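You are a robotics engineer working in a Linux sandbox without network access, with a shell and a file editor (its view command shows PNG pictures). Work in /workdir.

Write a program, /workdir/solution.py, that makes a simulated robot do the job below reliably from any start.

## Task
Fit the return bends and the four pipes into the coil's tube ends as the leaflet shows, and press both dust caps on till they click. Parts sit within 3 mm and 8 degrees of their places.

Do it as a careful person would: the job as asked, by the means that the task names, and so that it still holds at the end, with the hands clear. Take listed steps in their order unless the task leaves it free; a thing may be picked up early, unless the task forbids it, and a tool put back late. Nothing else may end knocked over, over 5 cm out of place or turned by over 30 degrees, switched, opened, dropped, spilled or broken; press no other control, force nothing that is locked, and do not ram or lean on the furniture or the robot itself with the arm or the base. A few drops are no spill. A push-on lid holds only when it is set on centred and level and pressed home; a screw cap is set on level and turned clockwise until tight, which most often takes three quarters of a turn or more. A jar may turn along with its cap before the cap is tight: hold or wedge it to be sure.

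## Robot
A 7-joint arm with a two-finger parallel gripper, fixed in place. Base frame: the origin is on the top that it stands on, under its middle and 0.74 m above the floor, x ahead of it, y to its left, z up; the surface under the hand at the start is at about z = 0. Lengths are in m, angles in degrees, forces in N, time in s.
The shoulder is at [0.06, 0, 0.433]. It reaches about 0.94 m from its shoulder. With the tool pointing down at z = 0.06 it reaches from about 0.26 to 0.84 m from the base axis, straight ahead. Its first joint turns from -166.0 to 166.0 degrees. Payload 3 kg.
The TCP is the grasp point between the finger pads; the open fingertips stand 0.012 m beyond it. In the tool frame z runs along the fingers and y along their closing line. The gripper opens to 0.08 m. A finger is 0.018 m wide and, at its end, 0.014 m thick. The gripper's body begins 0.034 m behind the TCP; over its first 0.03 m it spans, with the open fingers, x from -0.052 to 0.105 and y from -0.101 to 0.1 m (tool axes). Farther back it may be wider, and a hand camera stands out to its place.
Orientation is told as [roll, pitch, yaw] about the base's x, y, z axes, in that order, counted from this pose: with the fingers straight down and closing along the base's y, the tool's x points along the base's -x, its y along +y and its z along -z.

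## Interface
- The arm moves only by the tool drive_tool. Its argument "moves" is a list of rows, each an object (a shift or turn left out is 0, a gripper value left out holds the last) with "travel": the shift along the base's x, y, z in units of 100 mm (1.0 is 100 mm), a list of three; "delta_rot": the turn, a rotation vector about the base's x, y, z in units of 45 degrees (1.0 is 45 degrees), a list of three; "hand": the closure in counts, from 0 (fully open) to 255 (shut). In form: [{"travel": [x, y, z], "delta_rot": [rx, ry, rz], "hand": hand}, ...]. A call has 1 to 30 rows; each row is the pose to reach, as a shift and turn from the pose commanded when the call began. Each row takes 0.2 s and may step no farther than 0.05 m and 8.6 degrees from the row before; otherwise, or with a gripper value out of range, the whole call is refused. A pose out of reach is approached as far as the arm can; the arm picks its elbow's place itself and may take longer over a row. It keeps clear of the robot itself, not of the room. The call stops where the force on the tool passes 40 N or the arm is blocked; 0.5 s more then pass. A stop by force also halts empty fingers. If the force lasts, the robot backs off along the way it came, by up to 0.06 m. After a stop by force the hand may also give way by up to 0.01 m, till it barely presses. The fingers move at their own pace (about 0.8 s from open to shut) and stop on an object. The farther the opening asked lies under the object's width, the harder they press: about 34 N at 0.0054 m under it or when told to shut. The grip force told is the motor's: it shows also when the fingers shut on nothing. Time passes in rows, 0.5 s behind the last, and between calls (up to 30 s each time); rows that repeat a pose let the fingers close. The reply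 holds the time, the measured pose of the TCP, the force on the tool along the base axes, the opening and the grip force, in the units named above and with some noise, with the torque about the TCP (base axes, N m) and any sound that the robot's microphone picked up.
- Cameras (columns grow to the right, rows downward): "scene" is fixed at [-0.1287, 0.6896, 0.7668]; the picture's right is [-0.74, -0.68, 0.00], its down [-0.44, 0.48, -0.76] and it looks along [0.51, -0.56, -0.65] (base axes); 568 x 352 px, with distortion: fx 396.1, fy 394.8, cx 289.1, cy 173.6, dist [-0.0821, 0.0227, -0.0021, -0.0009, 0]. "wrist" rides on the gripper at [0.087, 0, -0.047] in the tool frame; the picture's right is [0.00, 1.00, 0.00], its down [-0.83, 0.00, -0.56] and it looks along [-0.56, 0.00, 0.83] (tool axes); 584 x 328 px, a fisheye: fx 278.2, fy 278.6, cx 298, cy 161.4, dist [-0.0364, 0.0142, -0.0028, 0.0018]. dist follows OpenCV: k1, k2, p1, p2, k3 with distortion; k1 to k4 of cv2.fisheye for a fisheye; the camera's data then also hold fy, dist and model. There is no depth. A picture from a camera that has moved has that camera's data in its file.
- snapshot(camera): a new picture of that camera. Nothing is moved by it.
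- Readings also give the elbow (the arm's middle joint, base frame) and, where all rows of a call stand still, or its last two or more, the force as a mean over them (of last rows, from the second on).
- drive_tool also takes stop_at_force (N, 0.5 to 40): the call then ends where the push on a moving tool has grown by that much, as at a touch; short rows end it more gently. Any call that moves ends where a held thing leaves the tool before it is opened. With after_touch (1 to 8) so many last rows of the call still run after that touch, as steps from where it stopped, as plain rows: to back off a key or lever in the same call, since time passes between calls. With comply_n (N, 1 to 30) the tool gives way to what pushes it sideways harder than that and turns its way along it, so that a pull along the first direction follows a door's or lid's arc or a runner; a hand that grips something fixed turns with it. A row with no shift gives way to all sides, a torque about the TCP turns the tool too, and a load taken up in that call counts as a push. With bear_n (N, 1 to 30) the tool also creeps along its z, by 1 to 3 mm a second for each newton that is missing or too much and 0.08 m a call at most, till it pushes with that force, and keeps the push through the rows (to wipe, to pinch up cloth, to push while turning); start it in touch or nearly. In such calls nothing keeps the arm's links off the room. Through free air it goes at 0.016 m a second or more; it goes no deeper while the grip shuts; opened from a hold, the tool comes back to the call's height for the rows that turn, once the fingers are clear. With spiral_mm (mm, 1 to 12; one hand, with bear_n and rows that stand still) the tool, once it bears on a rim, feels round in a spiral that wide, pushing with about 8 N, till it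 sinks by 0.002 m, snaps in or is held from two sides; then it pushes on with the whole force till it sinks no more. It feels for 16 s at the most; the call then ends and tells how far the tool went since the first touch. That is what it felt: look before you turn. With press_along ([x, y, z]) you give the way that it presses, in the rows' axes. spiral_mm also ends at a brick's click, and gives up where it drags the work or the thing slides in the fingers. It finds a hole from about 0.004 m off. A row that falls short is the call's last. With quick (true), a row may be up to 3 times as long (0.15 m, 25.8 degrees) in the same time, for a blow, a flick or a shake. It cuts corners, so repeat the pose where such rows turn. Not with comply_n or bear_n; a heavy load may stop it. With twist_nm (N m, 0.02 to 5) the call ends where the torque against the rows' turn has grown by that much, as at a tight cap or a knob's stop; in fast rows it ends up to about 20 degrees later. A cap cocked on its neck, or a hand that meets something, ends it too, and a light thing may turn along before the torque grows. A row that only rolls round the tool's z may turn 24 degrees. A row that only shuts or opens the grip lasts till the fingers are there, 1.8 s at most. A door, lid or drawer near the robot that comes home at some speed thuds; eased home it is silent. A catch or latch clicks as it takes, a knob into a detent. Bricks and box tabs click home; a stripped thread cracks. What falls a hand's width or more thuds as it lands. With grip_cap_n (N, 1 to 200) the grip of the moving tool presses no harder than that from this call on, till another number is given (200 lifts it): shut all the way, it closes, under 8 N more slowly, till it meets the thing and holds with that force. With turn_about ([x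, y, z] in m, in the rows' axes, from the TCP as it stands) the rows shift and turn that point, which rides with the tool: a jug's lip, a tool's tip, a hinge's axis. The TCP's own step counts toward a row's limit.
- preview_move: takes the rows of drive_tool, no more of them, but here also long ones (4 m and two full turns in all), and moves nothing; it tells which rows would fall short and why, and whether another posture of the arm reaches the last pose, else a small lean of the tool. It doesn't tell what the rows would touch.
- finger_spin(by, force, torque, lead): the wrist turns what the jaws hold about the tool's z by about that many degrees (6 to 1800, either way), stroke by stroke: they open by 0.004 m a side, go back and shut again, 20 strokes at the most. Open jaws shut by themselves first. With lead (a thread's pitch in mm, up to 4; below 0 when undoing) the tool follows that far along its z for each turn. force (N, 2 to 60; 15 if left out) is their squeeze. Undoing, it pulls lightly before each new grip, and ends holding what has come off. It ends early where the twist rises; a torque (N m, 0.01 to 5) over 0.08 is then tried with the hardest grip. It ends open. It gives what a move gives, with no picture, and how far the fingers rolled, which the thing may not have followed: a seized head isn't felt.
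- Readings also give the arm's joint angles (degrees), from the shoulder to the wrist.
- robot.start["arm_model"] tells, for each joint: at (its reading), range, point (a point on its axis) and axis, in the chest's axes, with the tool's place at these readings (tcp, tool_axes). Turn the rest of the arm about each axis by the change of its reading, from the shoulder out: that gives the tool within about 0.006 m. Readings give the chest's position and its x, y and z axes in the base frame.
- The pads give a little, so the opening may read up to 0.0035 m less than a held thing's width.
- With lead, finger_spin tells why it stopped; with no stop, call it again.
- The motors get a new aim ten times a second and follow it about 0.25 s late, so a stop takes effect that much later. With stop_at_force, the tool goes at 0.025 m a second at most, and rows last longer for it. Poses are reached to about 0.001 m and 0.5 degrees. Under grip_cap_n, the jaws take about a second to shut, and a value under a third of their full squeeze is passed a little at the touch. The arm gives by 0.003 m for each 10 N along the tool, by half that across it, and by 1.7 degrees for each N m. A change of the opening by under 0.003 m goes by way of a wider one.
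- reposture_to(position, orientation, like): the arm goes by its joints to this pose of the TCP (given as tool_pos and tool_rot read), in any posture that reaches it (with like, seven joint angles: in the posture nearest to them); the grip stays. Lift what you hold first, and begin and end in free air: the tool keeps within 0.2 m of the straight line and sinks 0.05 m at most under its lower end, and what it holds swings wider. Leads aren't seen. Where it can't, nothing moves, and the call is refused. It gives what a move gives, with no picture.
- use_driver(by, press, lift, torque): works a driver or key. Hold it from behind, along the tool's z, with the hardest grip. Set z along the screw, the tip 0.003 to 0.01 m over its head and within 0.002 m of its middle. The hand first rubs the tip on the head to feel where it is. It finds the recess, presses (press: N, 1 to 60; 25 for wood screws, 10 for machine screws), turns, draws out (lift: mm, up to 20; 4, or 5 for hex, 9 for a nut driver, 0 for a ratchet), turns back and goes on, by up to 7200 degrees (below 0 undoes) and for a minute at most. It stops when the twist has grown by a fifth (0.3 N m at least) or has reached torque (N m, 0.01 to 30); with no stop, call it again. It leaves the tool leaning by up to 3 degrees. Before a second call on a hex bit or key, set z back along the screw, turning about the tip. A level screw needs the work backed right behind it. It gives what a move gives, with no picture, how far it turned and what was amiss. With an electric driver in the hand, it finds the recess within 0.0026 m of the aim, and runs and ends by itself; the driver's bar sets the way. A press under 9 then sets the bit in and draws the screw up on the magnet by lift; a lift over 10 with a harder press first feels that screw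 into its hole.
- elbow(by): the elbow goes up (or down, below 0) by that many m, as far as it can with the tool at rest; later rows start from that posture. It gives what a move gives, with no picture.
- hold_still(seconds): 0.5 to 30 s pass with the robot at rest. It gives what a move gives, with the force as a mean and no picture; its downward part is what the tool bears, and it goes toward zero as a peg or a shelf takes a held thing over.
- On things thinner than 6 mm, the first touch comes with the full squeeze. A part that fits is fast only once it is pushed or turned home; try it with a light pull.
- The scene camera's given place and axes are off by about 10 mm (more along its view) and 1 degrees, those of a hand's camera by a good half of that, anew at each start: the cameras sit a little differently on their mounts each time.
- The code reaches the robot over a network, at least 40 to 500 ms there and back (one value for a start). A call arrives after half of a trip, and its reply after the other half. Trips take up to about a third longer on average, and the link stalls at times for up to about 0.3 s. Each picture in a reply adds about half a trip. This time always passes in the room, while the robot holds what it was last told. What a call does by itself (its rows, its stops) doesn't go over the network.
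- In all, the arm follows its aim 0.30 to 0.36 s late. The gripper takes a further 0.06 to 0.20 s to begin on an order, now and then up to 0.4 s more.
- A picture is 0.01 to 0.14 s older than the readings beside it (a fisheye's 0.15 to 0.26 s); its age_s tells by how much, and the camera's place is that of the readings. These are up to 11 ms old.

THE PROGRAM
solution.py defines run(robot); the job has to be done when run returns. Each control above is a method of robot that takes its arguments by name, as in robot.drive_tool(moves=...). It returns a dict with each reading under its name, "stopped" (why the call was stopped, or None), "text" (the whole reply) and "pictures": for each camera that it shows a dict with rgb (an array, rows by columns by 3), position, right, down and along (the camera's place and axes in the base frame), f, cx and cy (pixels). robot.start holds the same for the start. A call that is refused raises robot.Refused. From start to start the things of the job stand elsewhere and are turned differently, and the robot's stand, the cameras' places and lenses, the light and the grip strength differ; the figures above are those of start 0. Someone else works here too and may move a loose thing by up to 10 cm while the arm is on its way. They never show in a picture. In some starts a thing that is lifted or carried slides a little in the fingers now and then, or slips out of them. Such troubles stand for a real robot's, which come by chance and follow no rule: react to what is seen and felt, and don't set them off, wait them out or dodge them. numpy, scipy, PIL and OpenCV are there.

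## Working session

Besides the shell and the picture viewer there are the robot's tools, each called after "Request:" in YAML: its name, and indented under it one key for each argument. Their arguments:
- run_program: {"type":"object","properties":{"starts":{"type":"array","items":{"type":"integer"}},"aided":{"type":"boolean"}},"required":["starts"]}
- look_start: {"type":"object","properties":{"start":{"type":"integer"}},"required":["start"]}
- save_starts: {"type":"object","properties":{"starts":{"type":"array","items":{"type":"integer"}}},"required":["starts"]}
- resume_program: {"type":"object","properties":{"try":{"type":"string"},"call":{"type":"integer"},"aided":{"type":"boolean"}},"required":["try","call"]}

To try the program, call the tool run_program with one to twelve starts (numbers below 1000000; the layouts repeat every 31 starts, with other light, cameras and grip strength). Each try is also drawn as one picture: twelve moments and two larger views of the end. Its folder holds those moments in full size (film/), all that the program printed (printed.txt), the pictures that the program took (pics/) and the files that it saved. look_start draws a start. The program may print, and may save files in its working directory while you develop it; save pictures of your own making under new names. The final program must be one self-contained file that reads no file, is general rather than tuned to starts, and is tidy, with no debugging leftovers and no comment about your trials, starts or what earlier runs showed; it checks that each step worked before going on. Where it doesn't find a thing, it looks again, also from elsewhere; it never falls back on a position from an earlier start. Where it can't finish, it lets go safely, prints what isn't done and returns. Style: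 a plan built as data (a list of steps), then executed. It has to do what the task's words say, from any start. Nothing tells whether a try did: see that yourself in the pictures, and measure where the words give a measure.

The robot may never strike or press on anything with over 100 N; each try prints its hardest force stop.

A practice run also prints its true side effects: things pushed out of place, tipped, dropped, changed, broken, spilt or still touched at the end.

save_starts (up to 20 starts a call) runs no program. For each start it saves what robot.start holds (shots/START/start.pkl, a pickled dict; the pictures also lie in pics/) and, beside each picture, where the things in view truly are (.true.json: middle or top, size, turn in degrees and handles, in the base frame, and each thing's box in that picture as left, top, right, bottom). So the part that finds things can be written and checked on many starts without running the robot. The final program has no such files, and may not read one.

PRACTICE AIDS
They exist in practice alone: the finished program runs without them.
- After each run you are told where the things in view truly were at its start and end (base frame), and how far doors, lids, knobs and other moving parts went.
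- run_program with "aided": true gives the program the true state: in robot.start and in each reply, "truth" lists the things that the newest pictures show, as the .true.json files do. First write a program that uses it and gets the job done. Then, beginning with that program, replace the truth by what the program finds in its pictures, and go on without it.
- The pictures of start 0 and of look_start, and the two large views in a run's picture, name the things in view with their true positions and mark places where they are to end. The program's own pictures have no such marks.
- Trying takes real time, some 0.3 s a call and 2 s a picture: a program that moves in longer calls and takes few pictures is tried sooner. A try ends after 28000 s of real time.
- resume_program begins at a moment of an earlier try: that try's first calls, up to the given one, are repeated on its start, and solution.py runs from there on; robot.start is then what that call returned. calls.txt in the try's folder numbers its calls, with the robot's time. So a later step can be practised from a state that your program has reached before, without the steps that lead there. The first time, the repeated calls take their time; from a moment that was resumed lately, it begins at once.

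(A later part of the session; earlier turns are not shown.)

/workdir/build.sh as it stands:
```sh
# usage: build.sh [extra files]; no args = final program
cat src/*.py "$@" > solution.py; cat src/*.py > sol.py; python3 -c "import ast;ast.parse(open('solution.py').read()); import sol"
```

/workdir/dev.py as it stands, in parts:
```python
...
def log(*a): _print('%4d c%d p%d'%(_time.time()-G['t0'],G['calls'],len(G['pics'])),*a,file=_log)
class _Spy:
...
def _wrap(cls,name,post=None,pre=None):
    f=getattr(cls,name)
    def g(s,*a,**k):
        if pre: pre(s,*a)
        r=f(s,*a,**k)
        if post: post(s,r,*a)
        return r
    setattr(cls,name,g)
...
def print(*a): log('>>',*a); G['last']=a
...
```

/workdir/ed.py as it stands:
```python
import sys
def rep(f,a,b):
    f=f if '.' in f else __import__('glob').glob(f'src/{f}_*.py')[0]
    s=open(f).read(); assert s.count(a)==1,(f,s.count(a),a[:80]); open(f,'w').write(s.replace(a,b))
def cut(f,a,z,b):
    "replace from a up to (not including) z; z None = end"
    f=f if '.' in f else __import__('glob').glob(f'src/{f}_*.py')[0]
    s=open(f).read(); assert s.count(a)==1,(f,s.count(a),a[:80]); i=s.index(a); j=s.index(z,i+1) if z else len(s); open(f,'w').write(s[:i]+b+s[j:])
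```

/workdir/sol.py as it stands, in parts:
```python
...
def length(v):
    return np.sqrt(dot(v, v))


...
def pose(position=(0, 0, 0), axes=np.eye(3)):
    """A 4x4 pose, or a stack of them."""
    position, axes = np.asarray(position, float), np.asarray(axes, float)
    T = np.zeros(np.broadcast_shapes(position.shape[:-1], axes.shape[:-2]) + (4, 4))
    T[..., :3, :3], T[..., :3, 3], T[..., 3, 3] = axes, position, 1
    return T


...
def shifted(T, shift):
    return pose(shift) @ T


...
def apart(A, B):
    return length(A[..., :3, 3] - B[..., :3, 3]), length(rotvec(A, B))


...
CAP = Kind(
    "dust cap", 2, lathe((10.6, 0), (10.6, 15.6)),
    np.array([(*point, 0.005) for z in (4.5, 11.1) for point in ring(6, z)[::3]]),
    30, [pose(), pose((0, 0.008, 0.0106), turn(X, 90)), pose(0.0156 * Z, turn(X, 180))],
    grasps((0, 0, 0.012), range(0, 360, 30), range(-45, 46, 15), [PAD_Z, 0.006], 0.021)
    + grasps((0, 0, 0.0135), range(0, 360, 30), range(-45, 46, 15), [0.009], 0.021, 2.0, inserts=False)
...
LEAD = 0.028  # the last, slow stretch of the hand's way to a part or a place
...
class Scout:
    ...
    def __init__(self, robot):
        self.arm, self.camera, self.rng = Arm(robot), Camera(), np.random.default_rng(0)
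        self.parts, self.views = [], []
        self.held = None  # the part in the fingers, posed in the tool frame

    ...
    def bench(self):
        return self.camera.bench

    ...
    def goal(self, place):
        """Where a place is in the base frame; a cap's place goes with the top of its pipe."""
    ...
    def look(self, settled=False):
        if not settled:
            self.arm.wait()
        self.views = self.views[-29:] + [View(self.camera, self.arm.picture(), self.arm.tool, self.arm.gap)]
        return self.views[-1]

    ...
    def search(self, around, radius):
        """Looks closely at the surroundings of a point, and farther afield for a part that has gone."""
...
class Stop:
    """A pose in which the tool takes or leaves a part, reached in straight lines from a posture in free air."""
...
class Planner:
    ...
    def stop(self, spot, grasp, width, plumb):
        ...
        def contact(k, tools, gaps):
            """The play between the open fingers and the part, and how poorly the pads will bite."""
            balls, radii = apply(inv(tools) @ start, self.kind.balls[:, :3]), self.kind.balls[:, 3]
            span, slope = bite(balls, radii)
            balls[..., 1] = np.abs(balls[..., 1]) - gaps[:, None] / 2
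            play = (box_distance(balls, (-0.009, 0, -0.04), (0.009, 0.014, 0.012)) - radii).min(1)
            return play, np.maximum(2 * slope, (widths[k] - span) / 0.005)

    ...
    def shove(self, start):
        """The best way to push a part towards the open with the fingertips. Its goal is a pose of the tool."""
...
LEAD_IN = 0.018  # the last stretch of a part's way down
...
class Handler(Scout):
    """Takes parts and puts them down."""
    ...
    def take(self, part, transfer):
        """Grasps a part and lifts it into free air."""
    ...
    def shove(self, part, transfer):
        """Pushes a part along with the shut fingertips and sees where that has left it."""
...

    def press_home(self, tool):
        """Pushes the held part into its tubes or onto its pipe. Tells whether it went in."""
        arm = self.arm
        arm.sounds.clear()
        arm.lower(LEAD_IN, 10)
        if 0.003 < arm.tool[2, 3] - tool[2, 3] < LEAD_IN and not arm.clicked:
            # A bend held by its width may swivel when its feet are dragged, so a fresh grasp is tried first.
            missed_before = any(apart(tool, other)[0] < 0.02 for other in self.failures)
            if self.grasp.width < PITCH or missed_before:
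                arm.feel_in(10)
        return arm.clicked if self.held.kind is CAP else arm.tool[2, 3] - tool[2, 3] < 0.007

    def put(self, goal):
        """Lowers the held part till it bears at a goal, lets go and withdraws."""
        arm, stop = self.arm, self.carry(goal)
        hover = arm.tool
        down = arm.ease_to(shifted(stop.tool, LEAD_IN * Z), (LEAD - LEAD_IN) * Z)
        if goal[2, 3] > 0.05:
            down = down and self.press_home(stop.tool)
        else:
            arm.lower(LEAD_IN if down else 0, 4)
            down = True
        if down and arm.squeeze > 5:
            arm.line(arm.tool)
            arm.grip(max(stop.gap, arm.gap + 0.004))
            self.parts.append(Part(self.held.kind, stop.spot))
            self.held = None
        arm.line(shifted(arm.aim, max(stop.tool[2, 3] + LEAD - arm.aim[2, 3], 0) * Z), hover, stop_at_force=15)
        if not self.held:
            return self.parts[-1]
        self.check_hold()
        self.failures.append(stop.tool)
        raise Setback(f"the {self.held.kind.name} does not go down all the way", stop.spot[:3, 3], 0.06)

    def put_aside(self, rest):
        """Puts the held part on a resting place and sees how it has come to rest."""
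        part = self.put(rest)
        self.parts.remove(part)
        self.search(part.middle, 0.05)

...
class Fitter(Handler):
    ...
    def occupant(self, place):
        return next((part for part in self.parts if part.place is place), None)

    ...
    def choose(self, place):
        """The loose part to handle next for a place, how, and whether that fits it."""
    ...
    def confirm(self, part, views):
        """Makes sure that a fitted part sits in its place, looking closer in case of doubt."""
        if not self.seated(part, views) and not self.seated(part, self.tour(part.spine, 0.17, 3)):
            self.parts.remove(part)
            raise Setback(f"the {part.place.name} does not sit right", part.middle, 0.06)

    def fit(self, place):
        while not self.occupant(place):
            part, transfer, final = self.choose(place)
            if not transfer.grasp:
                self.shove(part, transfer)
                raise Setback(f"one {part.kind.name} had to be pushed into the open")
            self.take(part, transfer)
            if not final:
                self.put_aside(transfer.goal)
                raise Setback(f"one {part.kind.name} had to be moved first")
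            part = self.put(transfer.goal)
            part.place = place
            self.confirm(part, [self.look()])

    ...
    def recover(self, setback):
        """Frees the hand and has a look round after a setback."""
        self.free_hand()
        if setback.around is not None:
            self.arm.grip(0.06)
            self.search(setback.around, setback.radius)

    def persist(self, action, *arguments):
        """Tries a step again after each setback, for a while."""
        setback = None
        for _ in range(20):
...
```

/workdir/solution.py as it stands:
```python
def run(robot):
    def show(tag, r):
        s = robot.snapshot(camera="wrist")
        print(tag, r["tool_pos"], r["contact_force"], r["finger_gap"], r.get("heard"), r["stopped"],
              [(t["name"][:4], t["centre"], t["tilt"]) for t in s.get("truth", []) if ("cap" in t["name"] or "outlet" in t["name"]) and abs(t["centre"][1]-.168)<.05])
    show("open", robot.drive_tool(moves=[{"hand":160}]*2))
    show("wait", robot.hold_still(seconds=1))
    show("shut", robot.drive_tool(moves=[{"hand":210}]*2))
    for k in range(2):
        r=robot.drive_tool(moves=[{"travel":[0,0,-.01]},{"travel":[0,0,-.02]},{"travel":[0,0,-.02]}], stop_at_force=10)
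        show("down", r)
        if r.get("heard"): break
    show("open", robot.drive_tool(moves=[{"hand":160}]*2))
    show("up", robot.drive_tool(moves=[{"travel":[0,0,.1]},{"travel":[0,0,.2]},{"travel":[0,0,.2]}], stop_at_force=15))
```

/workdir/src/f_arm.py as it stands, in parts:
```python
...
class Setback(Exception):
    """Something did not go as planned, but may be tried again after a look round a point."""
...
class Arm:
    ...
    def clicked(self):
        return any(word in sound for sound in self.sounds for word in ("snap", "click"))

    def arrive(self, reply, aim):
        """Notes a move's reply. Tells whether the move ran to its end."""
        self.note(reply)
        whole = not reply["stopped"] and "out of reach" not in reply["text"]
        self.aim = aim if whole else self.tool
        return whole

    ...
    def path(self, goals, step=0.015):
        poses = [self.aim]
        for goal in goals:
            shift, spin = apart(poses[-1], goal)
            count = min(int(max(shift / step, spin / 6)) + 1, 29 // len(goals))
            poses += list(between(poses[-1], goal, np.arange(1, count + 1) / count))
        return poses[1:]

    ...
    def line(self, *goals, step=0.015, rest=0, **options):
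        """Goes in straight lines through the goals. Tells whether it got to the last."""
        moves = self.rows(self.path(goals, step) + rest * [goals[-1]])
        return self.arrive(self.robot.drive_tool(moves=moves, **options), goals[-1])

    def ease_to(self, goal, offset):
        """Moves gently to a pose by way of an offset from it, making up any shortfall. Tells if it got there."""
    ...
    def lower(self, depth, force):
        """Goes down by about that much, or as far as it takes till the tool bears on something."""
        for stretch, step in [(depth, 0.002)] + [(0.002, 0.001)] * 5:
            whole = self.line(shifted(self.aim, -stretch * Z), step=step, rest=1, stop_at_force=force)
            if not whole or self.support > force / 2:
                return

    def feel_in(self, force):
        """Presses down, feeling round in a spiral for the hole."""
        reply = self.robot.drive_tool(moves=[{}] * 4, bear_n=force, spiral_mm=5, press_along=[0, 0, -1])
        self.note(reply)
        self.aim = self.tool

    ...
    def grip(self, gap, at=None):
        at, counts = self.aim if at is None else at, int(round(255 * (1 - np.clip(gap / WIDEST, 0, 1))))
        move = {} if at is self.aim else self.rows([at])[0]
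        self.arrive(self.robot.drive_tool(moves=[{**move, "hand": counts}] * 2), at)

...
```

```bash
cd /workdir
cat > /tmp/w.py <<'EOF'
import sys; sys.path.insert(0,'/workdir')
from ed import rep,cut
cut('i','    def press_home(self, tool):','    def put(self, goal):','''    def push_in(self, stop):
        """Pushes the held bend or pipe into its tubes. Tells whether it went in."""
        arm = self.arm
        arm.lower(LEAD_IN, 10)
        if 0.003 < arm.above(stop.tool) < LEAD_IN:
            # A bend held by its width may swivel when its feet are dragged, so a fresh grasp is tried first.
            missed_before = any(apart(stop.tool, other)[0] < 0.02 for other in self.failures)
            if self.grasp.width < PITCH or missed_before:
                arm.feel_in(10)
        return arm.above(stop.tool) < 0.007

    def press_on(self, stop):
        """Sets the held cap on its pipe, lets it settle level there and presses it down. Tells whether it clicked."""
        arm, set_on = self.arm, shifted(self.arm.aim, (0.002 - LEAD_IN) * Z)
        arm.sounds.clear()
        arm.line(set_on, step=0.002, rest=1, stop_at_force=8)
        if arm.above(stop.tool) > 0.008:
            arm.feel_in(10)
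        for force in (10, 15, 20):
            if arm.clicked or arm.above(stop.tool) > 0.008:
                break
            arm.grip(max(stop.gap, arm.gap + 0.004))
            arm.line(set_on, stop_at_force=8)
            arm.grip(self.grasp.width - SQUEEZE)
            arm.lower(0.002, force)
        return arm.clicked

''')
rep('i','''            down = down and self.press_home(stop.tool)
''','''            down = down and (self.press_on if self.held.kind is CAP else self.push_in)(stop)
''')
rep('f','''    def arrive(self, reply, aim):''','''    def above(self, goal):
        return self.tool[2, 3] - goal[2, 3]

    def arrive(self, reply, aim):''')
cut('i','    def fit(self, place):','        views = []\n        for side','''    def fill(self, place):
        part, transfer, final = self.choose(place)
        if not transfer.grasp:
            self.shove(part, transfer)
            raise Setback(f"one {part.kind.name} had to be pushed into the open")
        self.take(part, transfer)
        if not final:
            self.put_aside(transfer.goal)
            raise Setback(f"one {part.kind.name} had to be moved first")
        part = self.put(transfer.goal)
        part.place = place
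        self.confirm(part, [self.look()])

    def fit(self, last):
        """Fills a place, and first any earlier one that has been found wanting."""
        for place in PLACES[:PLACES.index(last) + 1]:
            if not self.occupant(place):
                self.fill(place)

    def inspect(self, places):
        """Looks at the filled places from several sides."""
        self.fit(places[-1])
''')
rep('i','''            self.search(setback.around, setback.radius)
''','''            self.search(setback.around, setback.radius)
            for part in list(self.parts):
                if part.place and length((part.middle - setback.around)[:2]) < 0.04:
                    self.confirm(part, self.views[-3:])
''')
EOF
python3 /tmp/w.py; grep -n "press_home\|def fit\|\.fit" dev*.py; cat dev.py; cat dev_inj.py; cat mkres.py; grep -c "cannot be put" runs/028*/printed.txt
```

```text
dev.py:49:_wrap(Fitter,'press_home',lambda s,r,t:(not r or abs(s.arm.tool[2,3]-t[2,3])>.002) and log('  press',r,'%.1f'%(1e3*(s.arm.tool[2,3]-t[2,3]))))

# ---- dev wrapper
import time as _time, pickle as _pickle, traceback as _tb
np.set_printoptions(precision=4,suppress=True,linewidth=200)
G={'pics':[],'t0':_time.time(),'calls':0}
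_log=open('log.txt','w',buffering=1)
_print=print
def log(*a): _print('%4d c%d p%d'%(_time.time()-G['t0'],G['calls'],len(G['pics'])),*a,file=_log)
class _Spy:
    def __init__(s,r): s.r=r; s.start=r.start; s.Refused=r.Refused
    def __getattr__(s,n):
        def f(**k):
            try: r=getattr(s.r,n)(**k)
            except s.r.Refused as e:
                log('!REFUSED',n,str(e)[:100],np.round(k.get('like',0)),G['job'].arm.q); raise
            G['calls']+=1
            if 'joint angles' in r: G.setdefault('Q',[]).append((G['calls'],n,len(k.get('moves',[])),k.get('like'),r['joint angles'],r['time_s']))
            if (r.get('stopped') and not ('asked' in r['stopped'] and 'row 1' in r['stopped'] and 'row 1:' not in r['stopped'])) or 'out of reach' in r['text'] or 'would fall short' in r or r.get('heard'):
                log('  .',n,(r.get('stopped') or '').replace('the force on the tool changed by as much as was asked','TOUCH')[:G.get('w',200)],[v for a,v in r.items() if 'reach' in a or 'short' in a],r.get('heard',''),r.get('contact_force'),r.get('joint angles') if 'asked' not in (r.get('stopped') or '') else '')
            if n=='reposture_to' and np.abs(np.subtract(k['like'],r['joint angles']))[[1,3,4,5,6]].max()>8: log('!posture',np.round(k['like']),r['joint angles'])
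            if n=='snapshot':
                p=dict(r['pictures'][k['camera']]); a=G['job'].arm
                p['rgb']=cv2.imencode('.webp',np.asarray(p['rgb']),[cv2.IMWRITE_WEBP_QUALITY,101])[1]
                G['pics'].append((p,a.tool,a.gap,r.get('truth')))
            return r
        return f
def _wrap(cls,name,post=None,pre=None):
    f=getattr(cls,name)
    def g(s,*a,**k):
        if pre: pre(s,*a)
        r=f(s,*a,**k)
        if post: post(s,r,*a)
        return r
    setattr(cls,name,g)
def _tr(kind,T):
    P=kind.pieces.reshape(-1,3); c=apply(T,(P.min(0)+P.max(0))/2)
    t=min([t for t in G['pics'][-1][3] or [] if t['name']==kind.name],key=lambda t:length(c-t['centre']),default=None)
    return '' if t is None else 'ERR %s yaw %.0f tilt %.0f/%d'%(((c-t['centre'])*1000).round(1),(heading(T[:3,0])-t['yaw']+90)%180-90,angle(T[:3,2],Z),t['tilt'])
def _d(A,B): D=inv(A)@B; return '%s %s'%((D[:3,3]*1000).round(1),rotvec(pose(),D).round(1))
_refine=refine
def refine(*a,**k):
    r=_refine(*a,**k); G['m']=r[1]; G.setdefault('ms',[]).append(r[1]); return r
def print(*a): log('>>',*a); G['last']=a
_wrap(Scout,'__init__',lambda s,r,*a:G.update(job=s))
_wrap(Room,'route',lambda s,r,a,b,*x:(r is None) and log('!route',a.round().tolist(),b.round().tolist()))
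_wrap(Scout,'take_stock',lambda s,r,v,*a:G.setdefault('stock',[]).append((len(G['pics']),len(v),a,[(p.kind.name,p.pose,p.place and p.place.name) for p in s.parts])) or s.missing() and log('stock missing',[k.name for k in s.missing()]))
_wrap(Fitter,'choose',lambda s,r,pl:log('==',pl.name,'' if r[0].kind is pl.kind else r[0].kind.name,s.bench.local(r[0].middle).round(3),'t%.0f'%angle(r[0].pose[:3,2],Z),'cost %.1f'%r[1].surcharge,*['%.1f'%x.cost for x in r[1].stops],*(['DETOUR DRAG',s.bench.local(r[1].goal[:3,3]).round(3)] if not r[1].grasp else ['w%.0f'%(r[1].grasp.width*1e3),(r[1].grasp.tool[:3,3]*1e3).round(),'tilt%.0f'%angle(r[1].grasp.tool[:3,2],-Z),'' if r[2] else 'DETOUR %s t%.0f'%(s.bench.local(r[1].goal[:3,3]).round(2),angle(r[1].stops[1].spot[:3,2],Z))])))
_wrap(Fitter,'seated',lambda s,r,p,v:(not r) and log('  seat',r,p.place.name,len(v),'m%.2f'%G['m'],_tr(p.kind,p.pose)))
_wrap(Fitter,'press_home',lambda s,r,t:(not r or abs(s.arm.tool[2,3]-t[2,3])>.002) and log('  press',r,'%.1f'%(1e3*(s.arm.tool[2,3]-t[2,3]))))
_run=run
def run(robot):
    try: _run(_Spy(robot))
    except Exception: e=_tb.format_exc().splitlines(); log('!CRASH',*[l.split('line')[1] for l in e if 'File' in l and 'line' in l],e[-1]); _print('CRASH',e[-1])
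    finally:
        j=G['job']; b=j.bench
        _pickle.dump(dict(pics=G['pics'],mount=j.camera.mount,bench=b and (b.frame,b.card_foot,b.bare),parts=[(p.kind.name,p.pose) for p in j.parts],extra=G.get('extra'),stock=G.get('stock'),Q=G.get('Q')),open('dump.pkl','wb'))
        log('end cpu',round(_time.process_time())); _print(str(G.get('last'))[:100])

# ---- fault injection
INJ={'return bend':3,'outlet pipe':1,'thin inlet pipe':1,'dust cap':2}
_rng=np.random.default_rng(int(_time.time()*1e3)%2**31)
_carry=Handler.carry
def carry(s,goal):
    n=s.held.kind.name
    if INJ.get(n) and goal[2,3]>.05 and G.get('lastdrop') is not None and length(G['lastdrop']-goal[:3,3])<.005: pass
    elif INJ.get(n) and goal[2,3]>.05:
        INJ[n]-=1; G['lastdrop']=goal[:3,3]
        for stop in s.planner(s.held.kind,s.parts).transfer(s.hold(),goal).stops:
            route=[s.arm.q]+(Room(s.bench,s.parts).route(s.arm.q,stop.hover,s.load(),s.rng,True) or [])
            u=_rng.uniform(.1,1)*(len(route)-1); k=int(u)
            for a,b in zip(route[:k+1],route[1:k+1]+[route[k]+(u-k)*(route[min(k+1,len(route)-1)]-route[k])]):
                for q in hops(a,b): s.arm.swing(q)
            log('DROP',n,s.bench.local(s.arm.tool[:3,3]).round(3)); s.arm.grip(.06); s.arm.wait(2); s.check_hold()
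    return _carry(s,goal)
Handler.carry=carry
PLAN[:]=[p for p in PLAN if ('bend' not in p[0] or 'across' in p[0] or 'back-row bend 1' in p[0]) and 'check' not in p[0]]
Fitter.plight=lambda s,p:0
# mkres.py RUN npic -> dev_r.py : start a resumed run with the state known at that picture
from dl import *
d=load(sys.argv[1]); P=[s for s in d['stock'] if s[0]<=int(sys.argv[2])][-1][3]
open('dev_r.py','w').write('''
def _state(s):
    s.arm.line(shifted(s.arm.tool,.03*Z)); s.camera.mount=np.array(%r); s.camera.bench=Bench(np.array(%r))
    K={k.name:k for k in KINDS}; PL={p.name:p for p in PLACES}
    s.parts=[Part(K[a],np.array(T),PL.get(p)) for a,T,p in %r]; s.look()
PLAN[:2]=[('state',_state)]
'''%(d['mount'].tolist(),d['bench'][0].tolist(),[(a,T.tolist(),p) for a,T,p in P]))
runs/028_start64/printed.txt:0
runs/028_start65/printed.txt:0
runs/028_start71/printed.txt:0
runs/028_start72/printed.txt:0
runs/028_start76/printed.txt:0
runs/028_start78/printed.txt:0
runs/028_start81/printed.txt:0
runs/028_start85/printed.txt:0
runs/028_start87/printed.txt:0
runs/028_start93/printed.txt:0
```

```bash
cd /workdir; grep -c "cannot be put" runs/028*/log.txt | tr '\n' ' '; python3 - <<'EOF'
from ed import rep
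rep('dev.py',"""_wrap(Fitter,'press_home',lambda s,r,t:(not r or abs(s.arm.tool[2,3]-t[2,3])>.002) and log('  press',r,'%.1f'%(1e3*(s.arm.tool[2,3]-t[2,3]))))""",
"""for _n in ('push_in','press_on'): _wrap(Fitter,_n,lambda s,r,t:(not r or s.held.kind is CAP or abs(s.arm.above(t.tool))>.002) and log('  press',r,'%.1f'%(1e3*s.arm.above(t.tool))))""")
EOF
cat > dev_c.py <<'EOF'

def run(robot):
    class Spy:
        start=robot.start; Refused=robot.Refused
        def __getattr__(s,n):
            def f(**k):
                r=getattr(robot,n)(**k); t=robot.snapshot(camera="wrist")
                print(n,r["tool_pos"], r["contact_force"], r["finger_gap"], r.get("heard"), bool(r["stopped"]),[(t["name"][:4], t["centre"][2], t["tilt"]) for t in t.get("truth", []) if ("cap" in t["name"] or "outlet" in t["name"]) and abs(t["centre"][1]-.168)<.05])
                return r
            return f
    h=Handler(Spy()); goal=pose((0.3137,0.1675,.116))
    h.grasp=min(CAP.grasps,key=lambda g:apart(g.tool,h.arm.tool)[1]+abs(g.contact[2]-.006))
    stop=Stop(goal@h.grasp.tool,goal,.033,0)
    h.arm.ease_to(shifted(stop.tool, LEAD_IN * Z), (LEAD - LEAD_IN) * Z)
    print(h.press_on(stop)); h.arm.line(h.arm.tool); h.arm.grip(.033)
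EOF
sh build.sh dev_c.py
```

```text
runs/028_start64/log.txt:0 runs/028_start65/log.txt:0 runs/028_start71/log.txt:0 runs/028_start72/log.txt:0 runs/028_start76/log.txt:0 runs/028_start78/log.txt:0 runs/028_start81/log.txt:0 runs/028_start85/log.txt:0 runs/028_start87/log.txt:0 runs/028_start93/log.txt:0 
```

Request:
resume_program:
  try: "030_start99"
  call: 637
  aided: true

```text
start 99: the program ran to its end; ended at 1290 s after 26 calls; force stops 0; side effects: none; picture: runs/034_start99/film.png
truly, at the start (base frame, m): thin inlet pipe middle [0.35, 0.73, 0.044], turned -90.0 degrees; outlet pipe middle [0.4, 0.73, 0.039], turned -90.0 degrees; thin inlet pipe middle [0.35, -0.03, 0.044], turned -90.0 degrees; outlet pipe middle [0.4, -0.03, 0.039], turned -90.0 degrees; return bend middle [0.144, 0.819, 0.022], turned -143.0 degrees; return bend middle [0.403, 0.273, 0.022], turned -179.0 degrees; return bend middle [0.412, 0.694, 0.022], turned -14.0 degrees; return bend middle [0.194, 0.252, 0.022], turned 62.0 degrees; return bend middle [0.441, 0.331, 0.022], turned 122.0 degrees; return bend middle [0.257, 0.062, 0.026], turned -158.0 degrees; return bend middle [0.125, 0.518, 0.022], turned 124.0 degrees; return bend middle [0.289, -0.166, 0.022], turned 82.0 degrees; return bend middle [0.224, 0.484, 0.006], turned -89.0 degrees; return bend middle [0.288, 0.0, 0.022], turned -61.0 degrees; dust cap middle [0.167, 0.424, 0.008], turned 45.0 degrees; dust cap middle [0.444, -0.071, 0.008], turned 63.0 degrees
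truly, at the end (base frame, m): thin inlet pipe middle [0.286, 0.184, 0.1], turned 178.0 degrees; outlet pipe middle [0.313, 0.168, 0.095], turned 90.0 degrees; thin inlet pipe middle [0.286, 0.533, 0.1], turned -90.0 degrees; outlet pipe middle [0.313, 0.517, 0.095], turned -30.0 degrees; return bend middle [0.313, 0.469, 0.084], turned 90.0 degrees; return bend middle [0.286, 0.485, 0.084], turned -90.0 degrees; return bend middle [0.3, 0.334, 0.084], turned -30.0 degrees; return bend middle [0.286, 0.295, 0.084], turned 90.0 degrees; return bend middle [0.3, 0.366, 0.084], turned 150.0 degrees; return bend middle [0.314, 0.215, 0.084], turned -90.0 degrees; return bend middle [0.314, 0.406, 0.084], turned 90.0 degrees; return bend middle [0.286, 0.231, 0.084], turned 91.0 degrees; return bend middle [0.286, 0.421, 0.084], turned 90.0 degrees; return bend middle [0.314, 0.279, 0.084], turned 90.0 degrees; dust cap middle [0.313, 0.168, 0.124], turned 37.0 degrees; dust cap middle [0.444, -0.071, 0.008], turned 63.0 degrees
drive_tool [0.3144, 0.1682, 0.161] [-0.9, 0.4, 0.1] 0.0206 None False [('outl', 0.095, 0), ('dust', 0.15, 7)]
drive_tool [0.3149, 0.1673, 0.162] [-0.3, 0.3, 0.8] 0.0206 None False [('outl', 0.095, 0), ('dust', 0.151, 8)]
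drive_tool [0.3163, 0.1667, 0.152] [-0.3, -0.1, 0.5] 0.0206 None False [('outl', 0.095, 0), ('dust', 0.141, 8)]
drive_tool [0.3149, 0.168, 0.152] [0.3, -0.5, -1.1] 0.0206 None False [('outl', 0.095, 0), ('dust', 0.141, 8)]
drive_tool [0.3156, 0.1672, 0.1518] [-0.7, 0.2, 0.4] 0.0206 None False [('outl', 0.095, 0), ('dust', 0.141, 7)]
drive_tool [0.3163, 0.1674, 0.1358] [0.5, -0.1, 1.6] 0.0206 None False [('outl', 0.095, 2), ('dust', 0.125, 7)]
drive_tool [0.3163, 0.1673, 0.1357] [-0.7, -0.3, -1.4] 0.0332 None False [('outl', 0.095, 0), ('dust', 0.125, 0)]
drive_tool [0.3163, 0.1674, 0.1357] [0.4, -0.8, 0.4] 0.0332 None False [('outl', 0.095, 0), ('dust', 0.125, 0)]
drive_tool [0.3163, 0.1674, 0.1357] [0.5, -0.2, -0.3] 0.0205 None False [('outl', 0.095, 0), ('dust', 0.125, 0)]
drive_tool [0.3162, 0.1681, 0.1345] [1.2, -1.8, 1.9] 0.0205 snap False [('outl', 0.095, 0), ('dust', 0.124, 0)]
drive_tool [0.3162, 0.1677, 0.1345] [0.4, 0.0, 5.2] 0.0205 None False [('outl', 0.095, 0), ('dust', 0.124, 0)]
True
drive_tool [0.3163, 0.1678, 0.1345] [1.0, 0.6, 0.4] 0.0205 None False [('outl', 0.095, 0), ('dust', 0.124, 0)]
drive_tool [0.3163, 0.1677, 0.1345] [-0.6, 0.1, 0.3] 0.0332 None False [('outl', 0.095, 0), ('dust', 0.124, 0)]
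```

```bash
cd /workdir; sh build.sh dev.py
```

```text
(no output)
```

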